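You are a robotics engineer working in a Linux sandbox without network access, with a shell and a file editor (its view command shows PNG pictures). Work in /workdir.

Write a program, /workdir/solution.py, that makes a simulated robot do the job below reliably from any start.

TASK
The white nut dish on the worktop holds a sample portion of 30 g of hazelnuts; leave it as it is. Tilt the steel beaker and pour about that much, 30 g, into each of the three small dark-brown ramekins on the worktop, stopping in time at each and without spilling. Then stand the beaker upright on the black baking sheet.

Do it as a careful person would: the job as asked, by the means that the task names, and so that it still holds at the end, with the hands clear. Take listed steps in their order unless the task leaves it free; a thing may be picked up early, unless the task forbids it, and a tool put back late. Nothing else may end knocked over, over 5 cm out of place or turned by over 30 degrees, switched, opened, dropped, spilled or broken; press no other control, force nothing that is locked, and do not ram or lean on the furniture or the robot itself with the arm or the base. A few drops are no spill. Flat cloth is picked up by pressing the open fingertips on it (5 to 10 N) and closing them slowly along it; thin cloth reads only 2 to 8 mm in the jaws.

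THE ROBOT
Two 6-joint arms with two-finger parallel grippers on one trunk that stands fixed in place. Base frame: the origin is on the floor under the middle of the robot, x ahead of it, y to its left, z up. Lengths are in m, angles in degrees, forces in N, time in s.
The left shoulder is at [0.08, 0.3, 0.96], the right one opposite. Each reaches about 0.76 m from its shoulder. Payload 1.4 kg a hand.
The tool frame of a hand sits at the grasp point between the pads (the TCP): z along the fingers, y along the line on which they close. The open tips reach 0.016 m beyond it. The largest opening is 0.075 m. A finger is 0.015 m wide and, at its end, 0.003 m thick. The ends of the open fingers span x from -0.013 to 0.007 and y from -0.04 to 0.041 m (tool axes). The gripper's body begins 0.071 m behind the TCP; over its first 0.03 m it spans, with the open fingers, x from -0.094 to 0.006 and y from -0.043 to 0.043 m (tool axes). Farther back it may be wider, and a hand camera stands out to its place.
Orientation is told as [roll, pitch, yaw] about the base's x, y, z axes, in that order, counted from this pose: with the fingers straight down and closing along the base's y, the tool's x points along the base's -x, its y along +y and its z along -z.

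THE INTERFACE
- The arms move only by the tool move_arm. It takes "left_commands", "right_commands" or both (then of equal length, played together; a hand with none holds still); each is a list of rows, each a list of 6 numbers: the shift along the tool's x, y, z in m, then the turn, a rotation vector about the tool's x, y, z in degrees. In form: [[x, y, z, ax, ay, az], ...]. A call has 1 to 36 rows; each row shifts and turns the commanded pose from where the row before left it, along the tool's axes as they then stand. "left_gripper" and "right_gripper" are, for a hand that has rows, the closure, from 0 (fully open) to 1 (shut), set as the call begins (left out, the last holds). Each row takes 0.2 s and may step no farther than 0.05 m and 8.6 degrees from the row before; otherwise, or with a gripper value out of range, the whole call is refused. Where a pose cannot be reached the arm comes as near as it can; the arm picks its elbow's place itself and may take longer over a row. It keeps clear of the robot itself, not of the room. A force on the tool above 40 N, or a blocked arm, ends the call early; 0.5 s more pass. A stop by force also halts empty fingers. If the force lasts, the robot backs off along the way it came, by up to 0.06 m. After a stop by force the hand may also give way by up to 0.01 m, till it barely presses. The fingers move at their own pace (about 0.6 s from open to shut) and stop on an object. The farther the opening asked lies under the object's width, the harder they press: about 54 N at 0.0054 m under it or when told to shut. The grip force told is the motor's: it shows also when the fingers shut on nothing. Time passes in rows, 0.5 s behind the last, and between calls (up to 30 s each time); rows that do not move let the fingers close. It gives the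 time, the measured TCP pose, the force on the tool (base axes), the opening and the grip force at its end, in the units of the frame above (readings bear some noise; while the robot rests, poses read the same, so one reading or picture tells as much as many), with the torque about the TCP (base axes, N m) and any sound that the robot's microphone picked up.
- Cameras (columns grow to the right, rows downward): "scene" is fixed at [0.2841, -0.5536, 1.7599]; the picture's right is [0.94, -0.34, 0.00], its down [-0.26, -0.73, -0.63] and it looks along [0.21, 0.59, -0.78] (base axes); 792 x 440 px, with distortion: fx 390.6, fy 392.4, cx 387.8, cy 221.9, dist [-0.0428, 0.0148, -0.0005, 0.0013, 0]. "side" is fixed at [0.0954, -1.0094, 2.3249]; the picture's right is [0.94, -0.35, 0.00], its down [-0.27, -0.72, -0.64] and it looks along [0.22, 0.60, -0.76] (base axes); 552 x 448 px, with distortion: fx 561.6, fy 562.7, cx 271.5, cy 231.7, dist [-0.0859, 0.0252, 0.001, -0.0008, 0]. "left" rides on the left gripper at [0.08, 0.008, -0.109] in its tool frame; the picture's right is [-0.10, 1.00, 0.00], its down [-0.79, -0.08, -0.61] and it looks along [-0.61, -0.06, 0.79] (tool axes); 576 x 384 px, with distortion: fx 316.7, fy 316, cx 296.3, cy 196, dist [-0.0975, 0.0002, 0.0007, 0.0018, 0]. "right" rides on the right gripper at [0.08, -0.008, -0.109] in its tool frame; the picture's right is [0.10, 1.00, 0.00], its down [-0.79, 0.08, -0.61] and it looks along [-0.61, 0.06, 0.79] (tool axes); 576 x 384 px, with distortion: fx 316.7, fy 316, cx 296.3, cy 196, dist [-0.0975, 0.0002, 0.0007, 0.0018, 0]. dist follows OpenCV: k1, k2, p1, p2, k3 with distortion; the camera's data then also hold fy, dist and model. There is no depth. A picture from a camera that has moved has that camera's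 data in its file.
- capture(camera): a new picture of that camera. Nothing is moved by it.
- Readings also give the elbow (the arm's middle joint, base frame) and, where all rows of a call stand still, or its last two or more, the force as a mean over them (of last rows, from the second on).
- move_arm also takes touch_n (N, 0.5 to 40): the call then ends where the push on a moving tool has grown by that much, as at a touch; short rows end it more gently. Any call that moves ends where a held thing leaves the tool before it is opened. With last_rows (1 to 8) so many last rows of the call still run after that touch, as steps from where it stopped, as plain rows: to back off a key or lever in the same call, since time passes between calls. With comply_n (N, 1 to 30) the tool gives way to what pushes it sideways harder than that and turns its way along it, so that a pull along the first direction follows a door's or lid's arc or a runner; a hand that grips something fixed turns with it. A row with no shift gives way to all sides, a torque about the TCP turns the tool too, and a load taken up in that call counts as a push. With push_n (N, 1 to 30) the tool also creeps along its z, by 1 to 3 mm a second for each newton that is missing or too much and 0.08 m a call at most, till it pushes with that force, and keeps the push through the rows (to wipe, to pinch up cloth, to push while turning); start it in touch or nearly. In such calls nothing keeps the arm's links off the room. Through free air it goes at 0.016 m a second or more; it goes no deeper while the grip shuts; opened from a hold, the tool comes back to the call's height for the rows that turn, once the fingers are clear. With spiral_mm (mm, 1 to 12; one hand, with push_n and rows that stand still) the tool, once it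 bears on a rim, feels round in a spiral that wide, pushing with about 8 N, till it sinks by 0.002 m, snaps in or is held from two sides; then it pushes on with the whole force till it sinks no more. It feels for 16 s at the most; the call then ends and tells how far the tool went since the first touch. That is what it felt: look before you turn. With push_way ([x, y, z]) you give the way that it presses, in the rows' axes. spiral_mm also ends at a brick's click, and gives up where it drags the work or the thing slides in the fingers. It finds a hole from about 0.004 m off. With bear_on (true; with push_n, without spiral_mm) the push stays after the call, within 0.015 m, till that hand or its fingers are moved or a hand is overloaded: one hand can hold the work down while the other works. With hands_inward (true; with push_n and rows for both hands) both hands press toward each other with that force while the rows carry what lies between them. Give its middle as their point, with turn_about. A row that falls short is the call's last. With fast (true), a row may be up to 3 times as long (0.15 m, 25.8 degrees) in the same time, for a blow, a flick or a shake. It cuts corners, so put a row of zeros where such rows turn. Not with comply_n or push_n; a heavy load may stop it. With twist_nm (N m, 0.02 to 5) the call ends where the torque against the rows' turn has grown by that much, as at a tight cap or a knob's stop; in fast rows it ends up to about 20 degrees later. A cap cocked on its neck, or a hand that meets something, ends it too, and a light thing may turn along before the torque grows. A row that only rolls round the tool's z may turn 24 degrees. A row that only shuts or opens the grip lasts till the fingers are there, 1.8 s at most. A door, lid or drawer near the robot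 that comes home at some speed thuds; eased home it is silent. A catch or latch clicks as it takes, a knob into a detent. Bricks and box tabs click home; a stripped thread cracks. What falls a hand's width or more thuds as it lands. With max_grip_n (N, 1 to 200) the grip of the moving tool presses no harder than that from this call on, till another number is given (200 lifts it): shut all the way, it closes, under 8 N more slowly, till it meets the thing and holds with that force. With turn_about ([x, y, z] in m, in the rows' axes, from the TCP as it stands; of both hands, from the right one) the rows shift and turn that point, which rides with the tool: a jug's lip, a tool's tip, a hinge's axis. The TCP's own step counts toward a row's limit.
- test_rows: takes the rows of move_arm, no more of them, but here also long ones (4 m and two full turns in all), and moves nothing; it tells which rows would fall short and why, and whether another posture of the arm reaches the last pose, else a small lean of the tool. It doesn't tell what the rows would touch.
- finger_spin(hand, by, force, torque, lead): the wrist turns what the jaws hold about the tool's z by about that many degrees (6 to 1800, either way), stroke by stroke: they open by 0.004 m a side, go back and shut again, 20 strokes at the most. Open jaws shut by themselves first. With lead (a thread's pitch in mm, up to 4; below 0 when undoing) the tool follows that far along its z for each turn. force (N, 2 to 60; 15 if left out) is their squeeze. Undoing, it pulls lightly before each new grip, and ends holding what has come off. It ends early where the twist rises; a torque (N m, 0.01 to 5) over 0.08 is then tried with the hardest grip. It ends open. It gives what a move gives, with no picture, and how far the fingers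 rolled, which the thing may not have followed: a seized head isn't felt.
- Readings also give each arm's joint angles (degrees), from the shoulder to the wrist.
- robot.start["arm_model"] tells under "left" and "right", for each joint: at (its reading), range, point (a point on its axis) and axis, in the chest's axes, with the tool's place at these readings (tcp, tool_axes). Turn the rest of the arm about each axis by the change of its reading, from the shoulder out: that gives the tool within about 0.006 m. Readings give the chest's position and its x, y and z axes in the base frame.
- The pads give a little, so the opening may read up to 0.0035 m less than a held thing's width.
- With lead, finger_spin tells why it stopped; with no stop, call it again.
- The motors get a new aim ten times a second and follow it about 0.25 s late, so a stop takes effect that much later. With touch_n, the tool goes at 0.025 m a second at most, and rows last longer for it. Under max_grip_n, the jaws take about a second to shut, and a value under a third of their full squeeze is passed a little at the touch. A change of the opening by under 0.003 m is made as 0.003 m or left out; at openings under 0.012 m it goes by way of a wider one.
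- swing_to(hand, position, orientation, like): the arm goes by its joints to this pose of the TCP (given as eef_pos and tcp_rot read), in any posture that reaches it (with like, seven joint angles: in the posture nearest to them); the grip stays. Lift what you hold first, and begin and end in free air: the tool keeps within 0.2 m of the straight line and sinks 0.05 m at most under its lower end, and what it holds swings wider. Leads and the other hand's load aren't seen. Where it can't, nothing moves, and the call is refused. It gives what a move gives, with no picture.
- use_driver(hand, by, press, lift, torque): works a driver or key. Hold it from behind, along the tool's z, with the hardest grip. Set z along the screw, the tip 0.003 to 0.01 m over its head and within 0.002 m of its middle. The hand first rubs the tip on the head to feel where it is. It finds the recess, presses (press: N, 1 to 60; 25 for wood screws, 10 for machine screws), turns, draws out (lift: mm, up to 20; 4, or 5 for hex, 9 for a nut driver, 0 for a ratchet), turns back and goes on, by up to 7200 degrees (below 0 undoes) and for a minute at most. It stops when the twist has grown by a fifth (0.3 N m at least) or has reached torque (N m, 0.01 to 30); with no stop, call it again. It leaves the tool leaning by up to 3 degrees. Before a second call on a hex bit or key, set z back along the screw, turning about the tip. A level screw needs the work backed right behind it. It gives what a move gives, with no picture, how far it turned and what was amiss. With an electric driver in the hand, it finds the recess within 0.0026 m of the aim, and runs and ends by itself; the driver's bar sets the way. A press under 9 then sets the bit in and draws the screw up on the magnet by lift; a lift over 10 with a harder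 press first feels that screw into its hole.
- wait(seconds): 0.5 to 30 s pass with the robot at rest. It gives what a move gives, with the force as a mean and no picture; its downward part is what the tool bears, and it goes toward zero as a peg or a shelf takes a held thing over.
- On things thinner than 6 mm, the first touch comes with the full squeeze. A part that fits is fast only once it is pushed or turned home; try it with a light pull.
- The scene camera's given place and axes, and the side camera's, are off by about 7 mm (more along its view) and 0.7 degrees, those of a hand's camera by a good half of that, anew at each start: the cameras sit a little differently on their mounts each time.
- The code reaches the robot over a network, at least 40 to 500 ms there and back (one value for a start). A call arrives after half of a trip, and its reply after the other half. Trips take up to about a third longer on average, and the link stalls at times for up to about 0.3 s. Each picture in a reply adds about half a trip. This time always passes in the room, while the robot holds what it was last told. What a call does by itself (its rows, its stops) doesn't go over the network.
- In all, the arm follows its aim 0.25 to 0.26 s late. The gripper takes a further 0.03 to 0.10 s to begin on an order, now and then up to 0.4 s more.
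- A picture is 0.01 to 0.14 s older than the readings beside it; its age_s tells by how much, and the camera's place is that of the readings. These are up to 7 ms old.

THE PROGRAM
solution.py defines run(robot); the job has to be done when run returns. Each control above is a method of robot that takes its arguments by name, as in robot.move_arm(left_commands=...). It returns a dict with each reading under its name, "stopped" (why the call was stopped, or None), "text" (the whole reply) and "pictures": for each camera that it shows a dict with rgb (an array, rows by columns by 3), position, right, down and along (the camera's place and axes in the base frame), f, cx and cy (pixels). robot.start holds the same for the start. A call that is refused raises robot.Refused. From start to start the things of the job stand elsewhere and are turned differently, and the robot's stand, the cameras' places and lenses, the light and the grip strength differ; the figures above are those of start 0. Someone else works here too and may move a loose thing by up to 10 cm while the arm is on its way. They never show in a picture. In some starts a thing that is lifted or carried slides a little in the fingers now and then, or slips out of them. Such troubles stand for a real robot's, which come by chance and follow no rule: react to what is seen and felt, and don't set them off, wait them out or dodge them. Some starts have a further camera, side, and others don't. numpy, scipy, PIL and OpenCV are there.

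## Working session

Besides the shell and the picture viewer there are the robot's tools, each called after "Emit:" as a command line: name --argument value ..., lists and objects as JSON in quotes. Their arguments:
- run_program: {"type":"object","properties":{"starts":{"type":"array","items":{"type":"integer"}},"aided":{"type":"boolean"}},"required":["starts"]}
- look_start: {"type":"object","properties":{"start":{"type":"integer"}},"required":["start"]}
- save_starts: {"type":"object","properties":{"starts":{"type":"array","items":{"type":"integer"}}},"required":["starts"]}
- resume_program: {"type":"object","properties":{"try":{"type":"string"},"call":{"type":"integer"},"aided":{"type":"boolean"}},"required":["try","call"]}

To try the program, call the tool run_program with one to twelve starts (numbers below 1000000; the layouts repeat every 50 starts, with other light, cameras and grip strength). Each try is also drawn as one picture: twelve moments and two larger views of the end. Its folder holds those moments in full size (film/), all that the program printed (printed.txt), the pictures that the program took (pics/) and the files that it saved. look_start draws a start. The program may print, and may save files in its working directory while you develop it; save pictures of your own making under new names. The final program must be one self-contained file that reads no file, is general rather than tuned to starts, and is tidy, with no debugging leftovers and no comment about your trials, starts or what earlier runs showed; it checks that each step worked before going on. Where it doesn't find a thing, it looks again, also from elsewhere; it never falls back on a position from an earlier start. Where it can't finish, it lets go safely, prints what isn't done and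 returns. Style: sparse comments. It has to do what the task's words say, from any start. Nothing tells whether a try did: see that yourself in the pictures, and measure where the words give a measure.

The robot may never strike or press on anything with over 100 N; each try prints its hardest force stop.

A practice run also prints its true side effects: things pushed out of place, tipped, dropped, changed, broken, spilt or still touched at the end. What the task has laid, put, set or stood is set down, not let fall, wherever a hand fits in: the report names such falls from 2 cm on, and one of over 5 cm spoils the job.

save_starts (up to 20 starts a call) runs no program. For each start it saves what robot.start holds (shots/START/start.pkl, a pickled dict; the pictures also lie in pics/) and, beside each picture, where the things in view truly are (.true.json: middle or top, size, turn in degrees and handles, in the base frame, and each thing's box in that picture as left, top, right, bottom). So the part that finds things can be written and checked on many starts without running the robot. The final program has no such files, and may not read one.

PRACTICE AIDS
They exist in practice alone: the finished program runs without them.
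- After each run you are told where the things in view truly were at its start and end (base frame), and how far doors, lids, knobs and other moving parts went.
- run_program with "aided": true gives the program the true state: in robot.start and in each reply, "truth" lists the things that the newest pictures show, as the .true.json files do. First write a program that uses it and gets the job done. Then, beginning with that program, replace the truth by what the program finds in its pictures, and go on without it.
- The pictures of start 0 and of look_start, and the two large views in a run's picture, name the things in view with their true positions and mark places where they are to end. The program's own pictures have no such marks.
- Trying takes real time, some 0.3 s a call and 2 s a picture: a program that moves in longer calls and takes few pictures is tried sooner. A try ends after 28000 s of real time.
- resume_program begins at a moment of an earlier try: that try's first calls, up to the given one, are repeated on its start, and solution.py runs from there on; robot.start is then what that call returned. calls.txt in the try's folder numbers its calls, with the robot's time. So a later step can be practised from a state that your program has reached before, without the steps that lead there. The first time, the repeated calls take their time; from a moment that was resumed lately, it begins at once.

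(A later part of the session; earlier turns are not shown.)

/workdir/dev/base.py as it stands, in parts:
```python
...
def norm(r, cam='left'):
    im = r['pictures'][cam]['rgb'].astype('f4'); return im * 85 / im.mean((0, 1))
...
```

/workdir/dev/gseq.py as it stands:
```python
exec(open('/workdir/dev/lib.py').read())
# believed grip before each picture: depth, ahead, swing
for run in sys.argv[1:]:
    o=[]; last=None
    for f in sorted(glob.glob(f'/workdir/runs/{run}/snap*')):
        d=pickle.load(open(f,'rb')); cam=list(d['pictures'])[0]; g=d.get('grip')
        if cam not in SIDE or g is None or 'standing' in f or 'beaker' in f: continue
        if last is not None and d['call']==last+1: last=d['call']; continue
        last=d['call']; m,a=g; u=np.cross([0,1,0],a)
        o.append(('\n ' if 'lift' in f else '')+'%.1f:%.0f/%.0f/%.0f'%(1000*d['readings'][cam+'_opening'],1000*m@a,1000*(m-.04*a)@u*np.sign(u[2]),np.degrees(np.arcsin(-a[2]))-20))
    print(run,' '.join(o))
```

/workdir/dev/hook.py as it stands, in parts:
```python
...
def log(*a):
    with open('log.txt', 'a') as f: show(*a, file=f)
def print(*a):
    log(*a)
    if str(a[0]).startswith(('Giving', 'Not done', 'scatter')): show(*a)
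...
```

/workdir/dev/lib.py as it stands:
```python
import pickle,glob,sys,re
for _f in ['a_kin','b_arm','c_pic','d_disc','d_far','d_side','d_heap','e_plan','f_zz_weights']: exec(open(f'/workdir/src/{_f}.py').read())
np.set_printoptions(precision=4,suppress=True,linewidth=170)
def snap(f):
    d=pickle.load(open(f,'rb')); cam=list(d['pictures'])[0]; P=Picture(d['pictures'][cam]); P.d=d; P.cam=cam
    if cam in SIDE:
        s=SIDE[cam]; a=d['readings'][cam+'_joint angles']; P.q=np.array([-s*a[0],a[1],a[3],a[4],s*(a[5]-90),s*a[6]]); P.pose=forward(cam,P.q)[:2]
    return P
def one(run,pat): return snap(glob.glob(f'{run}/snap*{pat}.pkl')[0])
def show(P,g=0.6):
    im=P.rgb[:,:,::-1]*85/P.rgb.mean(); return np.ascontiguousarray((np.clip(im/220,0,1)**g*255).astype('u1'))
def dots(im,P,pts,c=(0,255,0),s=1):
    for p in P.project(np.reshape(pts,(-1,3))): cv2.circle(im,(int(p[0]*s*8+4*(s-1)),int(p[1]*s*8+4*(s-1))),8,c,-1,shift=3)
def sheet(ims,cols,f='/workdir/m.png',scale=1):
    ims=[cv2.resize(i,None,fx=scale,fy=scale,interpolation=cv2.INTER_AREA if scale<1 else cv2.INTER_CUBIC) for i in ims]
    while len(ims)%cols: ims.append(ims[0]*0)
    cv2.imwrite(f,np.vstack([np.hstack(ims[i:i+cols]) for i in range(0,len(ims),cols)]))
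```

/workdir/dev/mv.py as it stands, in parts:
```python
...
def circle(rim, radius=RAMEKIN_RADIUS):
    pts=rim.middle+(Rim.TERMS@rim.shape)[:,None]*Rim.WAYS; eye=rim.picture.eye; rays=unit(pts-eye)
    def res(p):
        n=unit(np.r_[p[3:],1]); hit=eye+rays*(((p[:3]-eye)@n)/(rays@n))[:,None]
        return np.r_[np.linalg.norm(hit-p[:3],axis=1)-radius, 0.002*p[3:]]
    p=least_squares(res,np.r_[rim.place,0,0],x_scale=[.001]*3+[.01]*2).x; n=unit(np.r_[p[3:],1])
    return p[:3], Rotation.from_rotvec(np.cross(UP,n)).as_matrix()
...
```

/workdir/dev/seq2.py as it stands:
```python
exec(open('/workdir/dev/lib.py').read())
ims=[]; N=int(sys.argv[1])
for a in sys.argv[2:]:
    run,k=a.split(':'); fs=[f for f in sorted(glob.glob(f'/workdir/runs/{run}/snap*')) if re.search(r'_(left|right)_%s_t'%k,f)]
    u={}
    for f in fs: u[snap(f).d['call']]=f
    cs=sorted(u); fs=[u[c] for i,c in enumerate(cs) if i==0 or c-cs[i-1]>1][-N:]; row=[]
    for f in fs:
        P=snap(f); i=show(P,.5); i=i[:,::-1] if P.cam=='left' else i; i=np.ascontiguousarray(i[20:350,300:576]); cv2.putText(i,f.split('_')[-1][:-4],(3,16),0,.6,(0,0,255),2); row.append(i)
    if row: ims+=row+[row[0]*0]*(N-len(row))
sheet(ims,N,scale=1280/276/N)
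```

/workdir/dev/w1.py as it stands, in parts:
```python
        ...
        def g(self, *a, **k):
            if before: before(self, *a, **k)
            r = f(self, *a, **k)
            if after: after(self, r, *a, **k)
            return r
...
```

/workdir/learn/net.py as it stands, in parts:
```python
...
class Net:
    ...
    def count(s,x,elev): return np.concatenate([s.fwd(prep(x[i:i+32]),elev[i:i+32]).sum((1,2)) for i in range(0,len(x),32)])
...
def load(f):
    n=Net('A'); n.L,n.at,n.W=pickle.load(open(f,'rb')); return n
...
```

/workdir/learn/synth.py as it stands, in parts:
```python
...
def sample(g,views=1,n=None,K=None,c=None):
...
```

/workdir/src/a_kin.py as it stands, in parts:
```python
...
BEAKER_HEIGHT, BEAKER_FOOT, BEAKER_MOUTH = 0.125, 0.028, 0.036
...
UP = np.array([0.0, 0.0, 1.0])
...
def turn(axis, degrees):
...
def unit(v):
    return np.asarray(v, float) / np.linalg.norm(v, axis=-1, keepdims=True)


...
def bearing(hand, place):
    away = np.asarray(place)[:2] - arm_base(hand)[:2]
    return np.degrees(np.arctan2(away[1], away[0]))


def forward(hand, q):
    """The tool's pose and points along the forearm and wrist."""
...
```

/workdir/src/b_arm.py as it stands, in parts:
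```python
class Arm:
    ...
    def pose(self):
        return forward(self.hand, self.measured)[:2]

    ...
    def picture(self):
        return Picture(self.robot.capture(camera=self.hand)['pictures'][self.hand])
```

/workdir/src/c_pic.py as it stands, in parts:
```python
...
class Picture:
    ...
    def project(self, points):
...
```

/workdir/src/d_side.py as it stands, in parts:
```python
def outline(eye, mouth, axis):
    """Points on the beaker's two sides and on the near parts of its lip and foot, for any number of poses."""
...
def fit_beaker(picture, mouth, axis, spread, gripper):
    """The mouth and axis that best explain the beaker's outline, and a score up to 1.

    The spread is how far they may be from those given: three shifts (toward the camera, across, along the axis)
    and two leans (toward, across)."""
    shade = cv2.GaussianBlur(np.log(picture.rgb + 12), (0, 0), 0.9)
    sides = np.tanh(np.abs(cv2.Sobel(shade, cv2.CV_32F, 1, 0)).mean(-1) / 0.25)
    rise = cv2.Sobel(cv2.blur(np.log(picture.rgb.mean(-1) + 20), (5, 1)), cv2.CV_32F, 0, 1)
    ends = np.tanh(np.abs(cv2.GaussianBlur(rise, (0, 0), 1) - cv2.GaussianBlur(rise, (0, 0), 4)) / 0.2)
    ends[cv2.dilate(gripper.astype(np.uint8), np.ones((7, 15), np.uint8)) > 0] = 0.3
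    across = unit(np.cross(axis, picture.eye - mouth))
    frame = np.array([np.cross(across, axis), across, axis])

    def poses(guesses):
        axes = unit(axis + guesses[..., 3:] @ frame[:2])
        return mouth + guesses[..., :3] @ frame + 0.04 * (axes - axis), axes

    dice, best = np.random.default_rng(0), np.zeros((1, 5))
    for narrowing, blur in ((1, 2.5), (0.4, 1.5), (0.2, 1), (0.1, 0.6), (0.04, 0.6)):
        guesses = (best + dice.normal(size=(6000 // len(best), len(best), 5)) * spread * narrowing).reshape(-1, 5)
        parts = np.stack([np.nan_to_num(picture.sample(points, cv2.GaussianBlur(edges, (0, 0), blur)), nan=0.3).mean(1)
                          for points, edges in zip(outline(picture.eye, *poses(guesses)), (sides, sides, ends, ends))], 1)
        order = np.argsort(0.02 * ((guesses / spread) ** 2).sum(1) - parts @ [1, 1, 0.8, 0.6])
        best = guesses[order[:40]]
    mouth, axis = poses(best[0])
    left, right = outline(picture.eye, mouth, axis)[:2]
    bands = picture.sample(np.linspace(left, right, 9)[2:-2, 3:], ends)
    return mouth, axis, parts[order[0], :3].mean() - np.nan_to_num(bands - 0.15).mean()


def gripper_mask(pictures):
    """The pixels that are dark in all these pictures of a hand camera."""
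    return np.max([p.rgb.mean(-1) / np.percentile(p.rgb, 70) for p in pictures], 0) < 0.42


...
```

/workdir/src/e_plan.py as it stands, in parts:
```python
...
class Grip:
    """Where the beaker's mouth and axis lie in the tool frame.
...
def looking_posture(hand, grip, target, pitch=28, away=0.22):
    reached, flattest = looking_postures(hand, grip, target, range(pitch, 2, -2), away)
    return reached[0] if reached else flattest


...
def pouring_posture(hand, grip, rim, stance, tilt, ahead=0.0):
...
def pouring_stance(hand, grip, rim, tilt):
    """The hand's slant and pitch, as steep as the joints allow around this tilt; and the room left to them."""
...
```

```bash
cd /workdir; python dev/gseq.py 029_start{26,22,9} 027_start{1,30,33,36} 021_start* 2>/dev/null | cut -c1-100; python dev/gseq.py $(ls runs | grep '^02[01]_') | cut -c1-80
```

```text
029_start26 
 67.0:55/5/0 67.0:54/2/-3 67.0:51/3/-3 67.0:51/4/-3 67.0:51/2/-2 66.0:51/3/-2 62.2:54/2/-1 62.2:56/5
 67.7:52/4/-0 67.7:53/2/-2 67.7:50/2/-0 67.7:49/2/1 67.3:49/2/4 67.3:49/2/5 67.3:49/2/5 67.7:50/3/8 
 66.6:54/5/0 63.9:54/1/-1 63.9:50/0/-2 74.5:50/0/-2
029_start22 
 66.4:50/5/-0 65.6:50/4/-2 62.4:48/5/-1 61.3:51/6/-2 61.3:60/6/-1 61.3:59/7/-0 61.0:60/7/-0 61.0:62/
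 67.8:51/5/-0 67.5:52/6/-3 66.4:50/6/-0 66.2:49/6/0 63.7:49/7/0 63.7:49/10/0 62.6:50/12/-1 62.6:52/1
 62.6:53/4/0 61.6:54/5/-2 61.3:62/5/4 60.2:65/6/7 59.9:74/9/12 59.9:77/11/14 
 62.6:53/7/0 62.1:55/7/-2 62.1:56/7/-1 62.1:56/6/-0 61.8:58/7/0 61.8:59/7/2 
 69.7:53/4/-0 69.7:17/6/-0 
 65.9:54/4/0 65.1:53/4/1 62.4:53/6/1 74.5:53/6/1
029_start9 
 65.9:53/6/0 65.9:9/3/-6 
 61.9:54/6/-0 61.9:55/6/-3 61.9:56/7/-4 61.9:58/7/-4 61.6:56/6/-4 61.6:58/5/-3 61.6:59/6/-3 61.6:60/
 63.4:50/3/-1 63.0:49/0/0 62.6:48/-4/-2 62.6:49/-4/-1 62.6:48/-4/0 62.3:48/-4/-0 62.3:50/-4/2 61.2:5
 64.4:52/4/-0 62.6:52/0/0 62.6:54/-2/-2 74.9:54/-2/-2
027_start1 
 69.2:42/0/0 68.8:43/-3/2 68.5:38/-10/-0 68.5:36/-12/0 
 63.3:42/2/0 63.1:44/2/-3
027_start30 
 69.0:36/1/-1 68.8:38/-0/-0 68.8:35/-3/-1 68.8:35/-4/-2
027_start33 
 63.8:41/1/-0 63.6:42/0/-3 63.8:39/-3/-4 63.8:38/-5/-4
027_start36 
 64.0:38/1/-2 64.0:40/-2/-2 64.0:36/-7/-4 64.0:34/-8/-5 64.0:35/-7/-5 
 64.4:43/0/0 64.0:45/1/-2
021_start* 
 64.7:40/1/0 64.5:36/-3/-2 63.7:34/-6/-2 63.7:36/-3/1 63.6:37/-2/-1 63.6:38/-2/-2 63.6:38/-2/-2 63.6
 65.7:42/2/0 65.4:42/2/-2 63.7:42/3/-3 62.9:45/6/-5 62.9:49/8/-6 62.9:47/8/-7 62.9:46/9/-6 62.9:47/9
 66.2:41/-0/-0 65.9:42/0/-0 65.2:38/-5/-2 75.0:38/-5/-2 33.3:38/-5/-2 33.6:38/-5/-2 75.0:38/-5/-2 33
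 65.5:37/2/-2 65.5:37/-7/-5 64.1:33/-12/-6 64.1:31/-13/-5 64.1:32/-13/-6 63.8:32/-13/-6 63.8:34/-12/
 67.8:41/-1/0 65.8:41/0/-2 63.3:39/-1/2 63.3:41/1/4 63.3:39/1/4 63.3:40/1/4 62.7:40/1/4 62.7:44/2/6 
 63.3:41/1/-0 63.3:43/-0/-1 63.3:42/-0/-1 63.3:41/-0/-1 63.3:41/0/-0 62.7:40/0/-0 62.7:45/1/1 62.7:4
 68.3:42/1/0 68.3:43/-5/-5 68.3:38/-8/-4 75.0:38/-8/-4 33.9:38/-8/-4 33.6:38/-8/-4 75.0:38/-8/-4 33.
 70.3:31/5/-8 68.8:33/3/-9 
 68.0:39/2/-0 68.0:38/1/-0 68.4:38/-0/0 68.0:40/2/-0 67.6:41/3/-1 67.3:40/3/-0 67.3:41/2/-0 66.9:41/
 64.2:41/1/0 64.2:40/6/1 64.2:41/9/-1 64.2:42/10/-2 63.1:42/10/-2 63.1:43/12/-2 62.7:43/13/-3 62.7:4
 63.1:41/1/0 63.1:41/1/-2 63.1:41/1/-3 63.1:40/1/-1 63.1:40/1/-0 63.1:40/2/-0 63.1:41/1/-0 63.1:40/1
 66.5:41/0/-0 64.6:41/-6/-4 63.5:37/-7/-2 74.9:37/-7/-2 33.8:37/-7/-2 33.8:37/-7/-2 33.8:37/-7/-2 74
 67.5:42/1/-0 67.5:38/-4/-1 66.2:38/-5/-1 63.7:38/-6/-1 63.5:42/-8/-1 63.5:42/-8/-1 62.6:40/-9/-1 62
 69.1:42/1/0 69.1:42/0/1 68.3:41/-0/1 68.3:41/-1/2 68.3:42/-1/3 68.3:44/-1/4 68.0:45/0/5 68.0:47/1/8
 63.7:42/-0/0 63.5:40/-3/0 63.5:39/-7/-0 74.5:39/-7/-0 34.0:39/-7/-0 34.0:39/-7/-0 74.5:39/-7/-0 33.
 69.0:36/-2/-0 68.7:36/-2/-0 68.7:37/-2/1 68.7:38/-1/1 68.7:38/-1/1 68.7:38/-1/2 68.7:37/-2/2 63.9:3
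 68.0:42/0/0 67.7:42/-4/-0 67.7:40/-6/-1 63.2:39/-6/-2 63.2:44/-10/-1 63.2:43/-10/-1 62.9:41/-10/-0 
 70.6:14/18/-22 70.6:11/14/-21 
 64.8:39/2/-2 64.6:39/-3/-5 64.6:37/-7/-6 64.4:36/-8/-5 64.4:36/-9/-5 64.4:37/-8/-4 64.4:37/-8/-3 64
 66.6:39/-0/-0 66.4:40/1/-4 64.6:40/-1/-3 63.4:41/0/-2 63.4:45/1/0 62.8:45/1/1 62.8:49/3/4 62.8:50/3
 65.9:41/2/0 65.9:-0/12/2 
 63.9:41/2/-0 62.6:40/1/-2 62.8:50/3/-0 62.6:51/3/-0 62.1:51/4/0 61.6:58/5/1 61.6:61/7/5 61.6:61/8/6
 67.3:38/1/-0 67.1:40/0/-2 67.1:38/-4/-3 75.1:38/-4/-3 33.8:38/-4/-3 34.0:38/-4/-3 34.0:38/-4/-3 74.
020_start12 67.5:30/1/-5 67.5:30/-1/-8 67.5:30/-2/-9 67.5:30/-2/-10 67.5:32/-2/-
020_start13 
020_start15 66.6:9/29/-19 65.0:43/2/0 63.8:41/3/-1 63.8:42/4/-1 63.8:41/4/-0 63.
020_start18 
020_start19 68.3:40/0/-0 67.5:38/1/-2 67.5:36/-1/-2 67.5:34/-1/-2 67.5:34/-2/-1 
020_start2 66.9:43/1/-1 66.9:41/-3/-3 66.9:40/-5/-4 66.9:41/-5/-5 66.9:40/-5/-5 
020_start21 68.8:28/3/-7 62.7:44/3/0 62.7:44/3/0 62.7:42/2/-1 62.7:42/2/-1 62.7:
020_start22 63.5:39/-0/-0 63.5:39/1/-1 63.5:37/0/-2 63.5:39/0/-3 63.5:38/0/-2 63
020_start26 67.7:37/-1/-0 67.7:37/-2/-0 67.7:37/-3/0 67.7:37/-3/1 67.7:37/-4/1 6
020_start30 68.6:37/-0/-0 68.6:34/-6/-2 68.8:32/-7/-2 68.6:33/-8/-2 68.6:32/-8/-
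020_start31 
020_start9 66.2:43/1/0 66.2:45/4/-4 65.2:47/4/-5 65.2:48/5/-6 64.8:48/5/-6 64.8:
021_start13 
021_start18 
021_start19 
 64.7:40/1/0 64.5:36/-3/-2 63.7:34/-6/-2 63.7:36/-3/1 63.6:37/-2/-1 63.6:38/-2/-
 65.7:42/2/0 65.4:42/2/-2 63.7:42/3/-3 62.9:45/6/-5 62.9:49/8/-6 62.9:47/8/-7 62
 66.2:41/-0/-0 65.9:42/0/-0 65.2:38/-5/-2 75.0:38/-5/-2 33.3:38/-5/-2 33.6:38/-5
021_start2 
 65.5:37/2/-2 65.5:37/-7/-5 64.1:33/-12/-6 64.1:31/-13/-5 64.1:32/-13/-6 63.8:32
 67.8:41/-1/0 65.8:41/0/-2 63.3:39/-1/2 63.3:41/1/4 63.3:39/1/4 63.3:40/1/4 62.7
 63.3:41/1/-0 63.3:43/-0/-1 63.3:42/-0/-1 63.3:41/-0/-1 63.3:41/0/-0 62.7:40/0/-
 68.3:42/1/0 68.3:43/-5/-5 68.3:38/-8/-4 75.0:38/-8/-4 33.9:38/-8/-4 33.6:38/-8/
021_start21 
 70.3:31/5/-8 68.8:33/3/-9 
 68.0:39/2/-0 68.0:38/1/-0 68.4:38/-0/0 68.0:40/2/-0 67.6:41/3/-1 67.3:40/3/-0 6
 64.2:41/1/0 64.2:40/6/1 64.2:41/9/-1 64.2:42/10/-2 63.1:42/10/-2 63.1:43/12/-2 
 63.1:41/1/0 63.1:41/1/-2 63.1:41/1/-3 63.1:40/1/-1 63.1:40/1/-0 63.1:40/2/-0 63
 66.5:41/0/-0 64.6:41/-6/-4 63.5:37/-7/-2 74.9:37/-7/-2 33.8:37/-7/-2 33.8:37/-7
021_start22 
 67.5:42/1/-0 67.5:38/-4/-1 66.2:38/-5/-1 63.7:38/-6/-1 63.5:42/-8/-1 63.5:42/-8
 69.1:42/1/0 69.1:42/0/1 68.3:41/-0/1 68.3:41/-1/2 68.3:42/-1/3 68.3:44/-1/4 68.
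 63.7:42/-0/0 63.5:40/-3/0 63.5:39/-7/-0 74.5:39/-7/-0 34.0:39/-7/-0 34.0:39/-7/
021_start26 
 69.0:36/-2/-0 68.7:36/-2/-0 68.7:37/-2/1 68.7:38/-1/1 68.7:38/-1/1 68.7:38/-1/2
 68.0:42/0/0 67.7:42/-4/-0 67.7:40/-6/-1 63.2:39/-6/-2 63.2:44/-10/-1 63.2:43/-1
021_start31 
 70.6:14/18/-22 70.6:11/14/-21 
 64.8:39/2/-2 64.6:39/-3/-5 64.6:37/-7/-6 64.4:36/-8/-5 64.4:36/-9/-5 64.4:37/-8
 66.6:39/-0/-0 66.4:40/1/-4 64.6:40/-1/-3 63.4:41/0/-2 63.4:45/1/0 62.8:45/1/1 6
 65.9:41/2/0 65.9:-0/12/2 
 63.9:41/2/-0 62.6:40/1/-2 62.8:50/3/-0 62.6:51/3/-0 62.1:51/4/0 61.6:58/5/1 61.
 67.3:38/1/-0 67.1:40/0/-2 67.1:38/-4/-3 75.1:38/-4/-3 33.8:38/-4/-3 34.0:38/-4/
```

```bash
cd /workdir; cat > dev/z1.py <<'E'
exec(open('/workdir/dev/lib.py').read())
run=sys.argv[1]; ims=[]
for n in map(int,sys.argv[2:]):
    f=glob.glob(f'/workdir/runs/{run}/snap_{n:03d}*')[0]; P=snap(f); p,A=P.pose
    st=pickle.load(open('/workdir/shots/%d/start.pkl'%(int(run.split('start')[1])%50),'rb'))
    G=gripper_mask([Picture(st['pictures'][P.cam])]+[snap(x) for x in sorted(glob.glob(f'/workdir/runs/{run}/snap*_{P.cam}_beaker*'))[:1]+sorted(glob.glob(f'/workdir/runs/{run}/snap*_{P.cam}_standing*'))[:1]])
    if 'standing' in f: m,a,s=fit_beaker(P,P.d['extra'],UP,np.array([0.007, 0.007, 0.008, 0.02, 0.03]),G)
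    else: g=P.d['grip']; m,a,s=fit_beaker(P,p+A@g[0],A@g[1],np.array([0.005, 0.002, 0.007, 0.09, 0.035]),G)
    print(n,A.T@(m-p)*1000,A.T@a,s, P.focal,P.dist)
    i=cv2.resize(show(P,.6),None,fx=2.5,fy=2.5,interpolation=cv2.INTER_CUBIC)
    for pts in outline(P.eye,m,a):
        for q in P.project(pts[::2]): cv2.circle(i,(int((q[0]+.5)*2.5*8-4),int((q[1]+.5)*2.5*8-4)),8,(0,255,0),-1,shift=3)
    ims.append(i[:,400:1100])
sheet(ims,len(ims))
E
python dev/z1.py 029_start1 4 10
```

```text
4 [-55.9551  -3.5491  53.2955] [-0.9401  0.0242 -0.3399] 0.91861707 [316.7 316. ] [-0.0975  0.0002  0.0007  0.0018  0.    ]
10 [-38.147   -3.4249 -22.5859] [-0.9355 -0.0204 -0.3526] 0.9824333 [316.7 316. ] [-0.0975  0.0002  0.0007  0.0018  0.    ]
```

View /workdir/m.png

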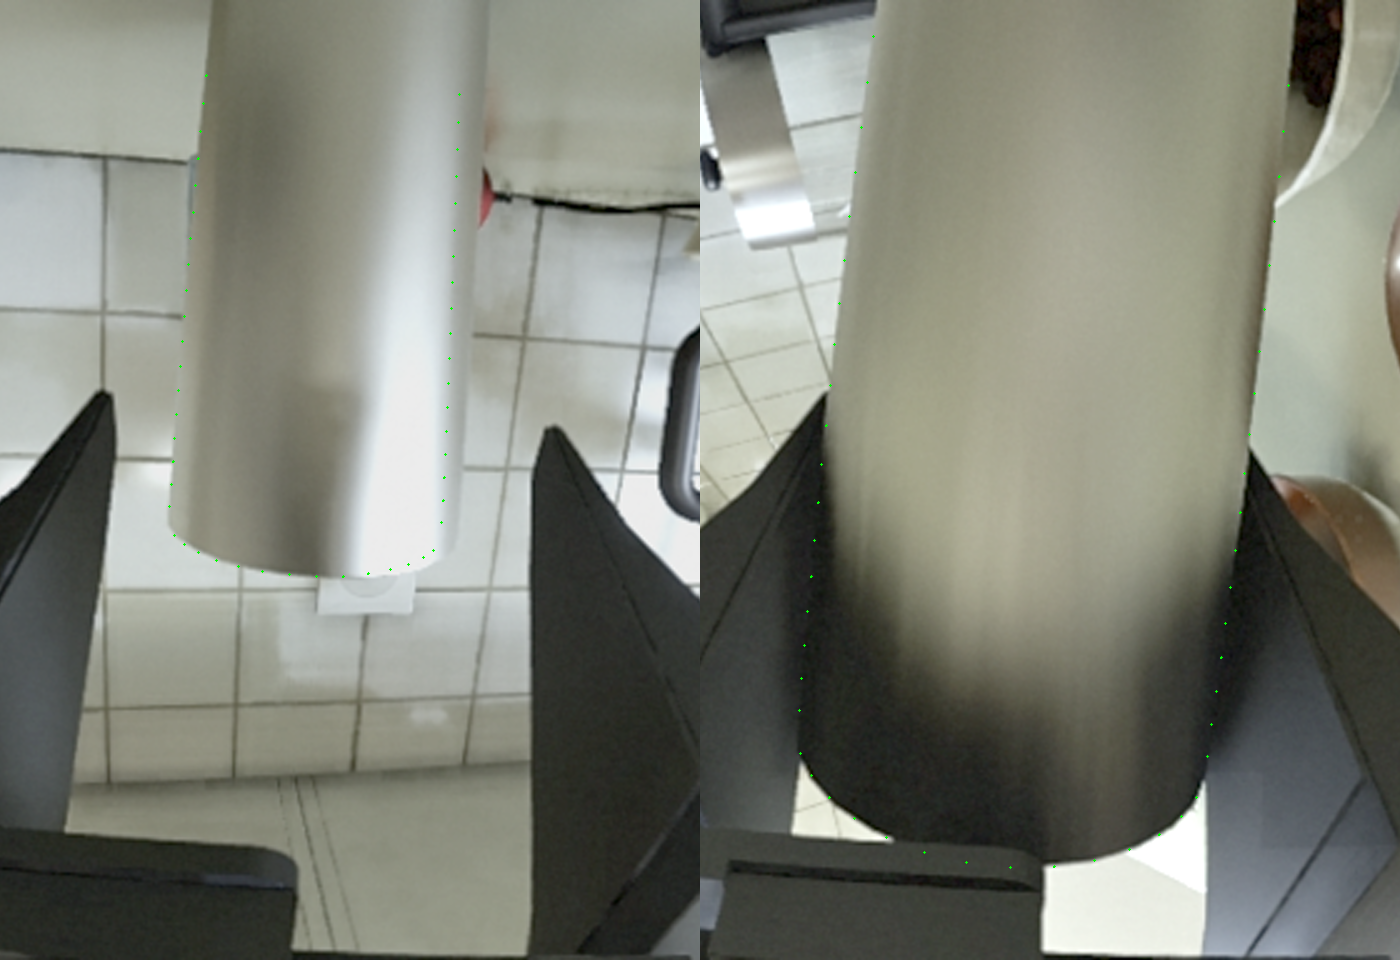

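```bash
cd /workdir; cat > dev/fs1.py <<'E'
exec(open('/workdir/dev/lib.py').read())
# test set: standing picture, lift picture, and the grip that the later held views agree on
out=[]
for run in sorted(glob.glob('/workdir/runs/0[12]*')):
    fs=sorted(glob.glob(run+'/snap*'),key=lambda f:int(f.split('snap_')[1].split('_')[0]))
    if not fs or int(run.split('/')[-1][:3])<17: continue
    try: st=pickle.load(open('/workdir/shots/%d/start.pkl'%(int(run.split('start')[1])%50),'rb'))
    except Exception: continue
    for i,f in enumerate(fs):
        if i<2 or i+4>=len(fs) or 'standing' not in f or 'beaker' not in fs[i-1] or 'lift' not in fs[i+1]: continue
        S,B,L=snap(f),snap(fs[i-1]),snap(fs[i+1]); later=[snap(x) for x in fs[i+2:i+5]]
        if L.d.get('grip') is None or any(P.cam!=S.cam or P.d.get('grip') is None for P in later[:2]): continue
        G=gripper_mask([Picture(st['pictures'][S.cam]),B,S]); o=L.d['readings'][S.cam+'_opening']; H=later[0]
        if 'put' in fs[i+2] or abs(H.d['readings'][S.cam+'_opening']-o)>.003: continue
        p,A=H.pose; m,a=L.d['grip']; m,a=p+A@m,A@a
        for k in range(3): m,a,s=fit_beaker(H,m,a,np.array([0.005, 0.002, 0.007, 0.09, 0.035]),G)
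        err=(A.T@(m-p)-L.d['grip'][0])*[1,0,1]
        if s<.85 or np.linalg.norm(err)>.025: continue
        old=fit_beaker(S,S.d['extra'],UP,np.array([0.007, 0.007, 0.008, 0.02, 0.03]),G)
        out.append(dict(name=f[14:],S=f,L=fs[i+1],H=fs[i+2],G=G,true=old[0]+S.pose[1]@err,held=(A.T@(m-p),A.T@a)))
        print(f[14:],(1000*err).round(),'%.2f %.2f'%(old[2],s))
pickle.dump(out,open('/workdir/dev/fs1.pkl','wb')); print(len(out))
E
time python dev/fs1.py | cut -c1-90
```

```text
021_start19/snap_037_left_standing.pkl [-1.  0.  3.] 0.87 0.95
021_start19/snap_052_right_standing.pkl [ 8. -0. -1.] 0.88 0.86
021_start2/snap_028_left_standing.pkl [ 4.  0. -3.] 0.96 0.96
021_start2/snap_049_left_standing.pkl [-0.  0. -1.] 0.97 0.92
021_start2/snap_062_right_standing.pkl [ 7. -0. -6.] 0.94 0.90
021_start21/snap_009_right_standing.pkl [-3. -0.  1.] 0.95 0.90
021_start21/snap_032_left_standing.pkl [-5.  0. 11.] 0.94 1.02
021_start21/snap_057_left_standing.pkl [-1.  0.  2.] 0.93 0.97
021_start21/snap_074_right_standing.pkl [10. -0. -8.] 0.92 0.85
021_start22/snap_039_left_standing.pkl [ 3.  0. -1.] 0.95 1.05
021_start26/snap_004_left_standing.pkl [-0. -0. -2.] 0.94 0.98
021_start26/snap_045_right_standing.pkl [ 4.  0. -5.] 0.97 0.91
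021_start31/snap_034_left_standing.pkl [-1.  0. -0.] 0.93 0.97
021_start31/snap_057_left_standing.pkl [-9. -0. -1.] 0.97 0.94
021_start31/snap_075_right_standing.pkl [ 3. -0. -3.] 0.96 0.93
027_start36/snap_004_right_standing.pkl [ 7. -0. -6.] 0.89 0.88
029_start1/snap_004_right_standing.pkl [ 13.  -0. -12.] 0.92 1.00
029_start1/snap_036_left_standing.pkl [-5.  0.  7.] 0.95 0.90
029_start1/snap_053_right_standing.pkl [ 9. -0. -6.] 1.00 0.95
029_start22/snap_028_left_standing.pkl [ 2.  0. -0.] 0.98 1.02
029_start22/snap_057_left_standing.pkl [-7.  0. -9.] 0.96 0.92
029_start22/snap_068_left_standing.pkl [-2.  0. -2.] 0.98 0.98
029_start26/snap_004_right_standing.pkl [4. 0. 3.] 0.91 0.88
029_start26/snap_035_left_standing.pkl [ 4. -0. -2.] 0.87 0.94
029_start30/snap_004_right_standing.pkl [ 4.  0. -4.] 1.01 0.95
029_start36/snap_011_left_standing.pkl [-3. -0.  4.] 0.97 0.91
029_start9/snap_049_left_standing.pkl [ 6. -0. -6.] 0.89 0.94
27
real	1m38.562s
user	1m28.168s
sys	0m12.544s
```

```bash
cd /workdir; nproc; cat > dev/fs2.py <<'E'
exec(open('/workdir/dev/lib.py').read())
from multiprocessing import Pool
cv2.setNumThreads(1)
D=pickle.load(open('/workdir/dev/fs1.pkl','rb')); src=open('/workdir/src/d_side.py').read()
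a=src.index("    shade = cv2.GaussianBlur(np.log(picture.rgb + 12)"); b=src.index("    rise = cv2.Sobel")
V={'old':src[a:b]}
for s1,s2,t,v in [(0.9,2.5,.12,1),(0.9,2.5,.2,1),(0.7,2,.12,2),(0.9,3,.12,3)]:
    V['bp%g_%g_%g_%g'%(s1,s2,t,v)]=f'''    slope = cv2.Sobel(np.log(picture.rgb + 12), cv2.CV_32F, 1, 0)
    sharp = np.abs(cv2.GaussianBlur(slope, (0, 0), {s1}, sigmaY={v})).mean(-1) - np.abs(cv2.GaussianBlur(slope, (0, 0), {s2}, sigmaY={v})).mean(-1)
    sides = np.tanh(np.maximum(sharp, 0) / {t})
'''
def job(x):
    k,i=x; d=D[i]; E=dict(globals()); exec(src[:a]+V[k]+src[b:],E); S=snap(d['S'])
    m,ax,s=E['fit_beaker'](S,S.d['extra'],UP,np.array([0.007, 0.007, 0.008, 0.02, 0.03]),d['G'])
    L=snap(d['L']); p,A=L.pose; g=L.d['grip']; m2,a2,s2=E['fit_beaker'](L,p+A@g[0],A@g[1],np.array([0.005, 0.002, 0.007, 0.09, 0.035]),d['G'])
    return np.r_[1000*(S.pose[1].T@(m-d['true']))[[0,2]],s,1000*(A.T@(m2-p)-d['held'][0])[[0,2]],s2]
with Pool(4) as P:
    for k in V:
        R=np.array(P.map(job,[(k,i) for i in range(len(D))])); r=np.array(['right' in d['S'] for d in D])
        print(k,'right',R[r].mean(0).round(2),'left',R[~r].mean(0).round(2),'rms',np.sqrt((R**2).mean(0)).round(1),'min',R[:,[2,5]].min(0).round(2)); print('   ',R[:,0].round().astype(int),flush=True)
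E
time python dev/fs2.py
```

```text
2
old right [-6.04  4.41  0.94 -5.16  1.29  0.85] left [ 1.04 -0.01  0.94 -0.22  1.54  0.86] rms [5.7 5.2 0.9 5.2 3.7 0.9] min [0.87 0.77]
    [  1  -8  -4   0  -7   3   5   1 -10  -3   0  -4   1   9  -3  -7 -13   5  -9  -2   7   2  -4  -4  -4   3  -6]
bp0.9_2.5_0.12_1 right [ 0.54 -1.74  0.86  0.02 -0.16  0.77] left [ 2.1  -0.78  0.89  0.51  1.1   0.81] rms [3.6 4.1 0.9 3.  2.9 0.8] min [0.77 0.71]
    [ 5 -1 -4  0 -1  3  6  1 -1 -2  0  3  2 10  4  2 -3  5 -2 -2  7  2 -1 -3  2  4  3]
bp0.9_2.5_0.2_1 right [ 0.45 -1.74  0.8   0.02 -0.15  0.72] left [ 2.13 -0.74  0.85  0.5   1.12  0.76] rms [3.6 4.  0.8 3.  2.9 0.7] min [0.67 0.63]
    [ 5 -1 -4  0  0  3  6  1 -1 -2  1  3  2 10  4  1 -3  5 -3 -2  7  3 -1 -2  3  4  3]
bp0.7_2_0.12_2 right [-0.13 -1.23  0.83 -0.51 -0.04  0.75] left [ 2.09 -0.76  0.87  0.77  0.79  0.8 ] rms [3.7 4.2 0.9 3.7 3.2 0.8] min [0.69 0.6 ]
    [ 5  0 -4  0 -6  3  6  1 -3 -2  1  2  2  9  4  0 -3  4 -2 -2  7  3  0 -2  2  3  3]
bp0.9_3_0.12_3 right [-0.66 -0.55  0.87 -0.28  0.18  0.78] left [ 1.94 -0.45  0.9   0.41  1.19  0.81] rms [3.5 3.9 0.9 3.  3.  0.8] min [0.76 0.73]
    [ 1  0 -4  0 -5  3  6  1 -1 -2  1 -3  1  9 -1  2 -2  5 -2 -2  7  3  0 -2  3  4  3]
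real	1m44.644s
user	2m53.139s
sys	0m25.204s
```

```bash
cd /workdir; cat > dev/fs3.py <<'E'
exec(open('/workdir/dev/lib.py').read())
from multiprocessing import Pool
cv2.setNumThreads(1)
src=open('/workdir/src/d_side.py').read()
a=src.index("    shade = cv2.GaussianBlur(np.log(picture.rgb + 12)"); b=src.index("    rise = cv2.Sobel")
V={'old':src[a:b]}
for s1,s2,t,v in [(0.9,2.5,.08,2)]:
    V['new']=f'''    slope = cv2.Sobel(np.log(picture.rgb + 12), cv2.CV_32F, 1, 0)
    sharp = np.abs(cv2.GaussianBlur(slope, (0, 0), {s1}, sigmaY={v})).mean(-1) - np.abs(cv2.GaussianBlur(slope, (0, 0), {s2}, sigmaY={v})).mean(-1)
    sides = np.tanh(np.maximum(sharp, 0) / {t})
'''
F={}
for k in V: E=dict(globals()); exec(src[:a]+V[k]+src[b:],E); F[k]=E['fit_beaker']
jobs=[]
for run in sorted(glob.glob('/workdir/runs/02[159]*')):
    fs=sorted(glob.glob(run+'/snap*'))
    for i,f in enumerate(fs):
        if 'standing' in f or 'lift' in f or 'put' in f or ('_t9' in f and i%8==0): jobs.append((run,f))
jobs=jobs[::3]
def job(x):
    run,f=x; S=snap(f); st=pickle.load(open('/workdir/shots/%d/start.pkl'%(int(run.split('start')[1])%50),'rb'))
    G=gripper_mask([Picture(st['pictures'][S.cam])]+[snap(x) for x in sorted(glob.glob(f'{run}/snap*_{S.cam}_beaker*'))[:1]+sorted(glob.glob(f'{run}/snap*_{S.cam}_standing*'))[:1]])
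    p,A=S.pose; o=[]
    if 'standing' in f: m,ax,sp=S.d['extra'],UP,np.array([0.007, 0.007, 0.008, 0.02, 0.03])
    else: g=S.d['grip']; m,ax,sp=p+A@g[0],A@g[1],np.array([0.005, 0.002, 0.007, 0.09, 0.035])
    r={k:F[k](S,m,ax,sp,G) for k in F}
    w=[F[k](S,m+A@[0,.1,0.04],ax,sp,G)[2] if 'standing' in f else 0 for k in F]
    return ['standing' in f,r['old'][2],r['new'][2],*w,*(1000*A.T@(r['new'][0]-r['old'][0]))],f
with Pool(2) as P: R=P.map(job,jobs)
names=[r[1] for r in R]; R=np.array([r[0] for r in R]); pickle.dump((names,R),open('/workdir/dev/fs3.pkl','wb'))
for k in 1,0:
    x=R[R[:,0]==k]; print(k,len(x)); print(np.percentile(x[:,1:],[0,5,25,50,75,95,100],0).round(2))
for n,r in zip(names,R):
    if min(r[1:3])<.74 or np.linalg.norm(r[5:])>10: print(n[14:],r[1:].round(2))
E
time python dev/fs3.py
```

```text
1 47
[[  0.6    0.51   0.28   0.19 -10.55 -13.18 -14.76]
 [  0.75   0.65   0.3    0.27  -3.7   -1.03 -12.88]
 [  0.82   0.75   0.42   0.36   0.15  -0.04  -6.74]
 [  0.87   0.81   0.52   0.44   1.9    0.3   -1.92]
 [  0.92   0.87   0.55   0.52   6.84   1.69   0.16]
 [  0.98   0.95   0.61   0.6   12.91   4.5    4.32]
 [  1.01   0.97   0.66   0.67  15.1    7.18   7.35]]
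0 54
[[  0.65   0.6    0.     0.    -2.33  -4.88 -11.54]
 [  0.73   0.65   0.     0.    -1.21  -2.56  -5.57]
 [  0.79   0.74   0.     0.    -0.1   -0.15  -3.09]
 [  0.82   0.78   0.     0.     0.69   0.04  -0.76]
 [  0.88   0.84   0.     0.     4.45   0.56   0.17]
 [  0.94   0.92   0.     0.     6.92   1.89   2.15]
 [  1.     0.95   0.     0.    11.15   4.4    4.7 ]]
021_start13/snap_006_right_standing.pkl [ 0.77  0.72  0.55  0.48 -1.3   4.84 -2.78]
021_start13/snap_039_right_standing.pkl [  0.6    0.51   0.58   0.48  -1.07 -13.18  -5.07]
021_start18/snap_008_left_standing.pkl [  0.75   0.7    0.52   0.5    7.58   3.15 -13.76]
021_start2/snap_008_right_standing.pkl [  0.92   0.78   0.38   0.36  13.92   0.38 -14.05]
021_start21/snap_007_right_standing.pkl [ 0.84  0.8   0.38  0.37  6.36  1.39 -9.33]
021_start21/snap_054_left_put.pkl [ 0.65  0.64  0.    0.   -1.26  0.49  2.61]
021_start21/snap_077_right_put.pkl [ 0.8   0.74  0.    0.    6.27 -2.83 -6.46]
021_start22/snap_036_right_put.pkl [ 0.76  0.75  0.    0.   11.15  4.4   4.7 ]
021_start22/snap_071_right_lift.pkl [ 0.73  0.72  0.    0.    5.33  0.75 -1.65]
021_start31/snap_004_right_standing.pkl [ 0.83  0.7   0.5   0.49  7.24  7.18 -7.63]
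021_start31/snap_007_right_standing.pkl [ 0.76  0.72  0.48  0.53  9.24  1.24 -7.06]
021_start31/snap_049_left_put.pkl [ 0.75  0.74  0.    0.   -0.66 -0.09  0.7 ]
021_start31/snap_053_left_lift.pkl [ 0.73  0.69  0.    0.   -0.85  0.47 -0.39]
021_start31/snap_072_left_put.pkl [ 0.74  0.68  0.    0.   -0.82 -4.31  2.03]
021_start31/snap_076_right_lift.pkl [ 0.89  0.83  0.    0.    9.49 -1.32 -5.34]
025_start113/snap_013_right_standing.pkl [ 0.83  0.66  0.42  0.34  3.47 -1.19 -3.47]
025_start113/snap_016_right_standing.pkl [ 0.85  0.65  0.36  0.34  0.36 -0.05 -0.39]
025_start13/snap_005_right_standing.pkl [  0.66   0.61   0.58   0.53 -10.55   5.41  -4.82]
025_start15/snap_004_right_standing.pkl [ 0.91  0.82  0.49  0.39  6.79 -1.35 -8.5 ]
025_start18/snap_011_left_standing.pkl [  0.84   0.79   0.28   0.29   8.14   2.55 -10.12]
025_start18/snap_014_left_standing.pkl [ 0.82  0.78  0.49  0.46 15.1   2.81 -8.88]
025_start31/snap_006_right_standing.pkl [ 0.84  0.8   0.56  0.54  8.88  0.27 -8.47]
025_start55/snap_004_right_standing.pkl [  0.9    0.81   0.52   0.43  13.71  -0.63 -14.76]
025_start68/snap_008_left_standing.pkl [ 0.81  0.78  0.53  0.48  8.23  1.03 -5.93]
029_start1/snap_005_right_lift.pkl [ 0.88  0.65  0.    0.   -0.13  2.68  2.38]
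029_start22/snap_052_left_put.pkl [ 0.75  0.64  0.    0.   -2.33 -4.88  0.25]
029_start22/snap_091_right_lift.pkl [0.74 0.71 0.   0.   0.15 3.59 0.72]
029_start33/snap_005_right_lift.pkl [ 0.75  0.7   0.    0.    1.41 -0.34 -6.02]
029_start36/snap_051_right_standing.pkl [  0.9    0.85   0.38   0.33  11.03   2.45 -10.82]
029_start9/snap_012_right_lift.pkl [ 0.78  0.69  0.    0.   -0.13 -0.05  0.03]
029_start9/snap_041_right_1_t96.pkl [ 0.79  0.7   0.    0.   -0.68  0.25 -1.28]
029_start9/snap_049_left_standing.pkl [ 0.89  0.86  0.47  0.36  8.44  2.97 -7.97]
029_start9/snap_071_left_put.pkl [  0.73   0.6    0.     0.     4.    -2.04 -11.54]
real	1m41.300s
user	2m51.098s
sys	0m24.091s
```

```bash
cd /workdir; python - <<'E'
new='''    slope = cv2.Sobel(np.log(picture.rgb + 12), cv2.CV_32F, 1, 0)
    fine, coarse = (np.abs(cv2.GaussianBlur(slope, (0, 0), width, sigmaY=1.5)).mean(-1) for width in (0.9, 2.5))
    sides = 0.35 * np.tanh(fine / 0.2) + 0.7 * np.tanh(np.maximum(fine - coarse, 0) / 0.08)
'''
s=open('dev/fs2.py').read(); i=s.index('for s1,s2,t,v'); j=s.index('def job'); open('dev/fs2.py','w').write(s[:i]+"V={'mix':'''"+new+"'''}\n"+s[j:])
s=open('dev/fs3.py').read(); i=s.index('for s1,s2,t,v'); j=s.index('F={}'); open('dev/fs3.py','w').write(s[:i]+"V['new']='''"+new+"'''\n"+s[j:].replace("min(r[1:3])<.74 or np.linalg.norm(r[5:])>10","min(r[1:3])<.72"))
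E
python dev/fs2.py; python dev/fs3.py
```

```text
mix right [-2.85  1.68  0.92 -0.39  0.23  0.85] left [ 1.9  -0.51  0.95  0.46  1.18  0.87] rms [4.6 4.6 0.9 3.1 2.9 0.9] min [0.84 0.8 ]
    [  1   0  -4   0  -7   3   6   1  -1  -2   1  -2   2  10  -2   2 -12   5  -9  -2   7   3  -1  -3  -2   4   3]
1 47
[[  0.6    0.55   0.28   0.21 -10.32 -13.18 -13.69]
 [  0.75   0.72   0.3    0.3   -4.08  -1.21 -10.54]
 [  0.82   0.78   0.42   0.41   0.11  -0.04  -5.82]
 [  0.87   0.85   0.52   0.49   0.45   0.16  -1.2 ]
 [  0.92   0.91   0.55   0.55   6.11   1.57  -0.02]
 [  0.98   1.     0.61   0.62  10.02   3.52   4.47]
 [  1.01   1.     0.66   0.67  15.11   5.63   7.44]]
0 54
[[  0.65   0.64   0.     0.    -1.99  -5.73 -11.87]
 [  0.73   0.7    0.     0.    -0.97  -2.38  -5.51]
 [  0.79   0.79   0.     0.    -0.04  -0.18  -1.97]
 [  0.82   0.82   0.     0.     0.57   0.05  -0.62]
 [  0.88   0.87   0.     0.     3.46   0.48   0.12]
 [  0.94   0.96   0.     0.     6.15   1.39   1.04]
 [  1.     1.     0.     0.     9.16   3.58   1.88]]
021_start13/snap_039_right_standing.pkl [  0.6    0.55   0.58   0.54  -1.05 -13.18  -4.93]
021_start21/snap_054_left_put.pkl [ 0.65  0.68  0.    0.   -1.11  0.57  1.79]
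021_start22/snap_036_right_put.pkl [ 0.76  0.7   0.    0.   -1.87  2.8  -0.58]
021_start31/snap_072_left_put.pkl [ 0.74  0.71  0.    0.   -0.65 -4.41  1.88]
025_start113/snap_016_right_standing.pkl [ 0.85  0.72  0.36  0.38  0.37  0.07 -0.68]
025_start13/snap_005_right_standing.pkl [  0.66   0.65   0.58   0.57 -10.32   5.63  -5.06]
029_start22/snap_052_left_put.pkl [ 0.75  0.7   0.    0.    1.09 -5.73 -3.11]
029_start9/snap_071_left_put.pkl [  0.73   0.64   0.     0.     4.26  -2.18 -11.87]
```

```bash
cd /workdir; python - <<'E'
def sub(f,a,b,n=1):
    s=open(f).read(); assert s.count(a)==n,(f,a,s.count(a)); open(f,'w').write(s.replace(a,b))
D='src/d_side.py'
sub(D,'''    shade = cv2.GaussianBlur(np.log(picture.rgb + 12), (0, 0), 0.9)
    sides = np.tanh(np.abs(cv2.Sobel(shade, cv2.CV_32F, 1, 0)).mean(-1) / 0.25)
''','''    slope = cv2.Sobel(np.log(picture.rgb + 12), cv2.CV_32F, 1, 0)
    fine, coarse = (np.abs(cv2.GaussianBlur(slope, (0, 0), width, sigmaY=1.5)).mean(-1) for width in (0.9, 2.5))
    sides = np.tanh(np.maximum(fine - coarse, 0) / 0.08)  # the edges of highlights are soft
''')
sub(D,'''    return mouth, axis, parts[order[0], :3].mean() - np.nan_to_num(bands - 0.15).mean()''','''    contrast = np.nan_to_num(np.tanh(picture.sample(np.array([left, right]), fine) / 0.22), nan=0.3).mean()
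    return mouth, axis, (2 * contrast + parts[order[0], 2]) / 3 - np.nan_to_num(bands - 0.15).mean()''')
s=open('dev/fs3.py').read(); i=s.index("src=open"); j=s.index('jobs=[]')
open('dev/fs3.py','w').write(s[:i]+"F={}\nfor k,f in ('old','old/src_028'),('new','src'): E=dict(globals()); exec(open('/workdir/'+f+'/d_side.py').read(),E); F[k]=E['fit_beaker']\n"+s[j:])
E
python dev/fs3.py
```

```text
1 47
[[  0.6    0.59   0.28   0.22 -10.51 -13.22 -15.  ]
 [  0.75   0.69   0.3    0.31  -5.64  -1.05 -12.6 ]
 [  0.82   0.8    0.42   0.44   0.05  -0.07  -6.7 ]
 [  0.87   0.87   0.52   0.51   0.56   0.23  -1.4 ]
 [  0.92   0.95   0.55   0.56   6.81   2.03   0.14]
 [  0.98   1.     0.61   0.63  12.97   4.72   5.47]
 [  1.01   1.03   0.66   0.68  15.16   7.08   7.54]]
0 54
[[  0.65   0.65   0.     0.    -4.88  -4.88 -11.33]
 [  0.73   0.71   0.     0.    -2.03  -2.48  -5.59]
 [  0.79   0.81   0.     0.    -0.02  -0.15  -2.9 ]
 [  0.82   0.84   0.     0.     0.77   0.08  -0.59]
 [  0.88   0.89   0.     0.     4.37   0.58   0.14]
 [  0.94   0.97   0.     0.     7.02   1.85   1.88]
 [  1.     1.01   0.     0.    10.79   4.36   5.32]]
021_start13/snap_006_right_standing.pkl [ 0.77  0.72  0.55  0.56 -1.35  5.05 -2.57]
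021_start13/snap_039_right_standing.pkl [  0.6    0.59   0.58   0.58  -1.16 -13.22  -4.79]
021_start21/snap_054_left_put.pkl [ 0.65  0.69  0.    0.   -1.19  0.55  1.91]
021_start31/snap_004_right_standing.pkl [ 0.83  0.67  0.5   0.53  6.9   7.08 -7.19]
021_start31/snap_072_left_put.pkl [ 0.74  0.7   0.    0.   -0.65 -4.44  1.87]
025_start13/snap_005_right_standing.pkl [  0.66   0.68   0.58   0.61 -10.51   5.49  -5.22]
025_start13/snap_020_right_standing.pkl [ 0.82  0.7   0.3   0.31 -7.41  3.95  3.93]
029_start22/snap_052_left_put.pkl [ 0.75  0.71  0.    0.   -2.14 -4.88  0.14]
029_start9/snap_071_left_put.pkl [  0.73   0.65   0.     0.     3.75  -2.28 -11.33]
```

```bash
cd /workdir; python dev/seq2.py 9 029_start22:2 029_start33:2 029_start36:0 029_start9:0; python - <<'E'
exec(open('/workdir/dev/lib.py').read())
for h,r in ('right',[.6,.05,.961]),:
    g=Grip(-.3); r=np.array(r); st=pouring_stance(h,g,r,92)[0]; hd=bearing(h,r); T=turn(2,hd)
    def lip(q):
        p,A,_=forward(h,q); a=A@g.axis; return (1000*(p+A@g.mouth-BEAKER_MOUTH*unit(UP-a[2]*a)-r)@T).round(), np.degrees(np.arccos(a[2])).round(), (a@T).round(2)
    q0=pouring_posture(h,g,r+.008*UP,st,72,-.012); q1=looking_posture(h,g,r)
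    for t in np.linspace(0,1,5): print(lip(q0+t*(q1-q0)))
E
```

```text
(array([  4., -22.,  38.]), np.float64(72.0), array([0.01, 0.95, 0.31]))
(array([ 3., -1., 54.]), np.float64(73.0), array([-0.06,  0.96,  0.29]))
(array([-1., 19., 70.]), np.float64(74.0), array([-0.12,  0.95,  0.27]))
(array([-7., 39., 87.]), np.float64(75.0), array([-0.19,  0.95,  0.26]))
(array([-15.,  59., 103.]), np.float64(76.0), array([-0.26,  0.94,  0.24]))
```

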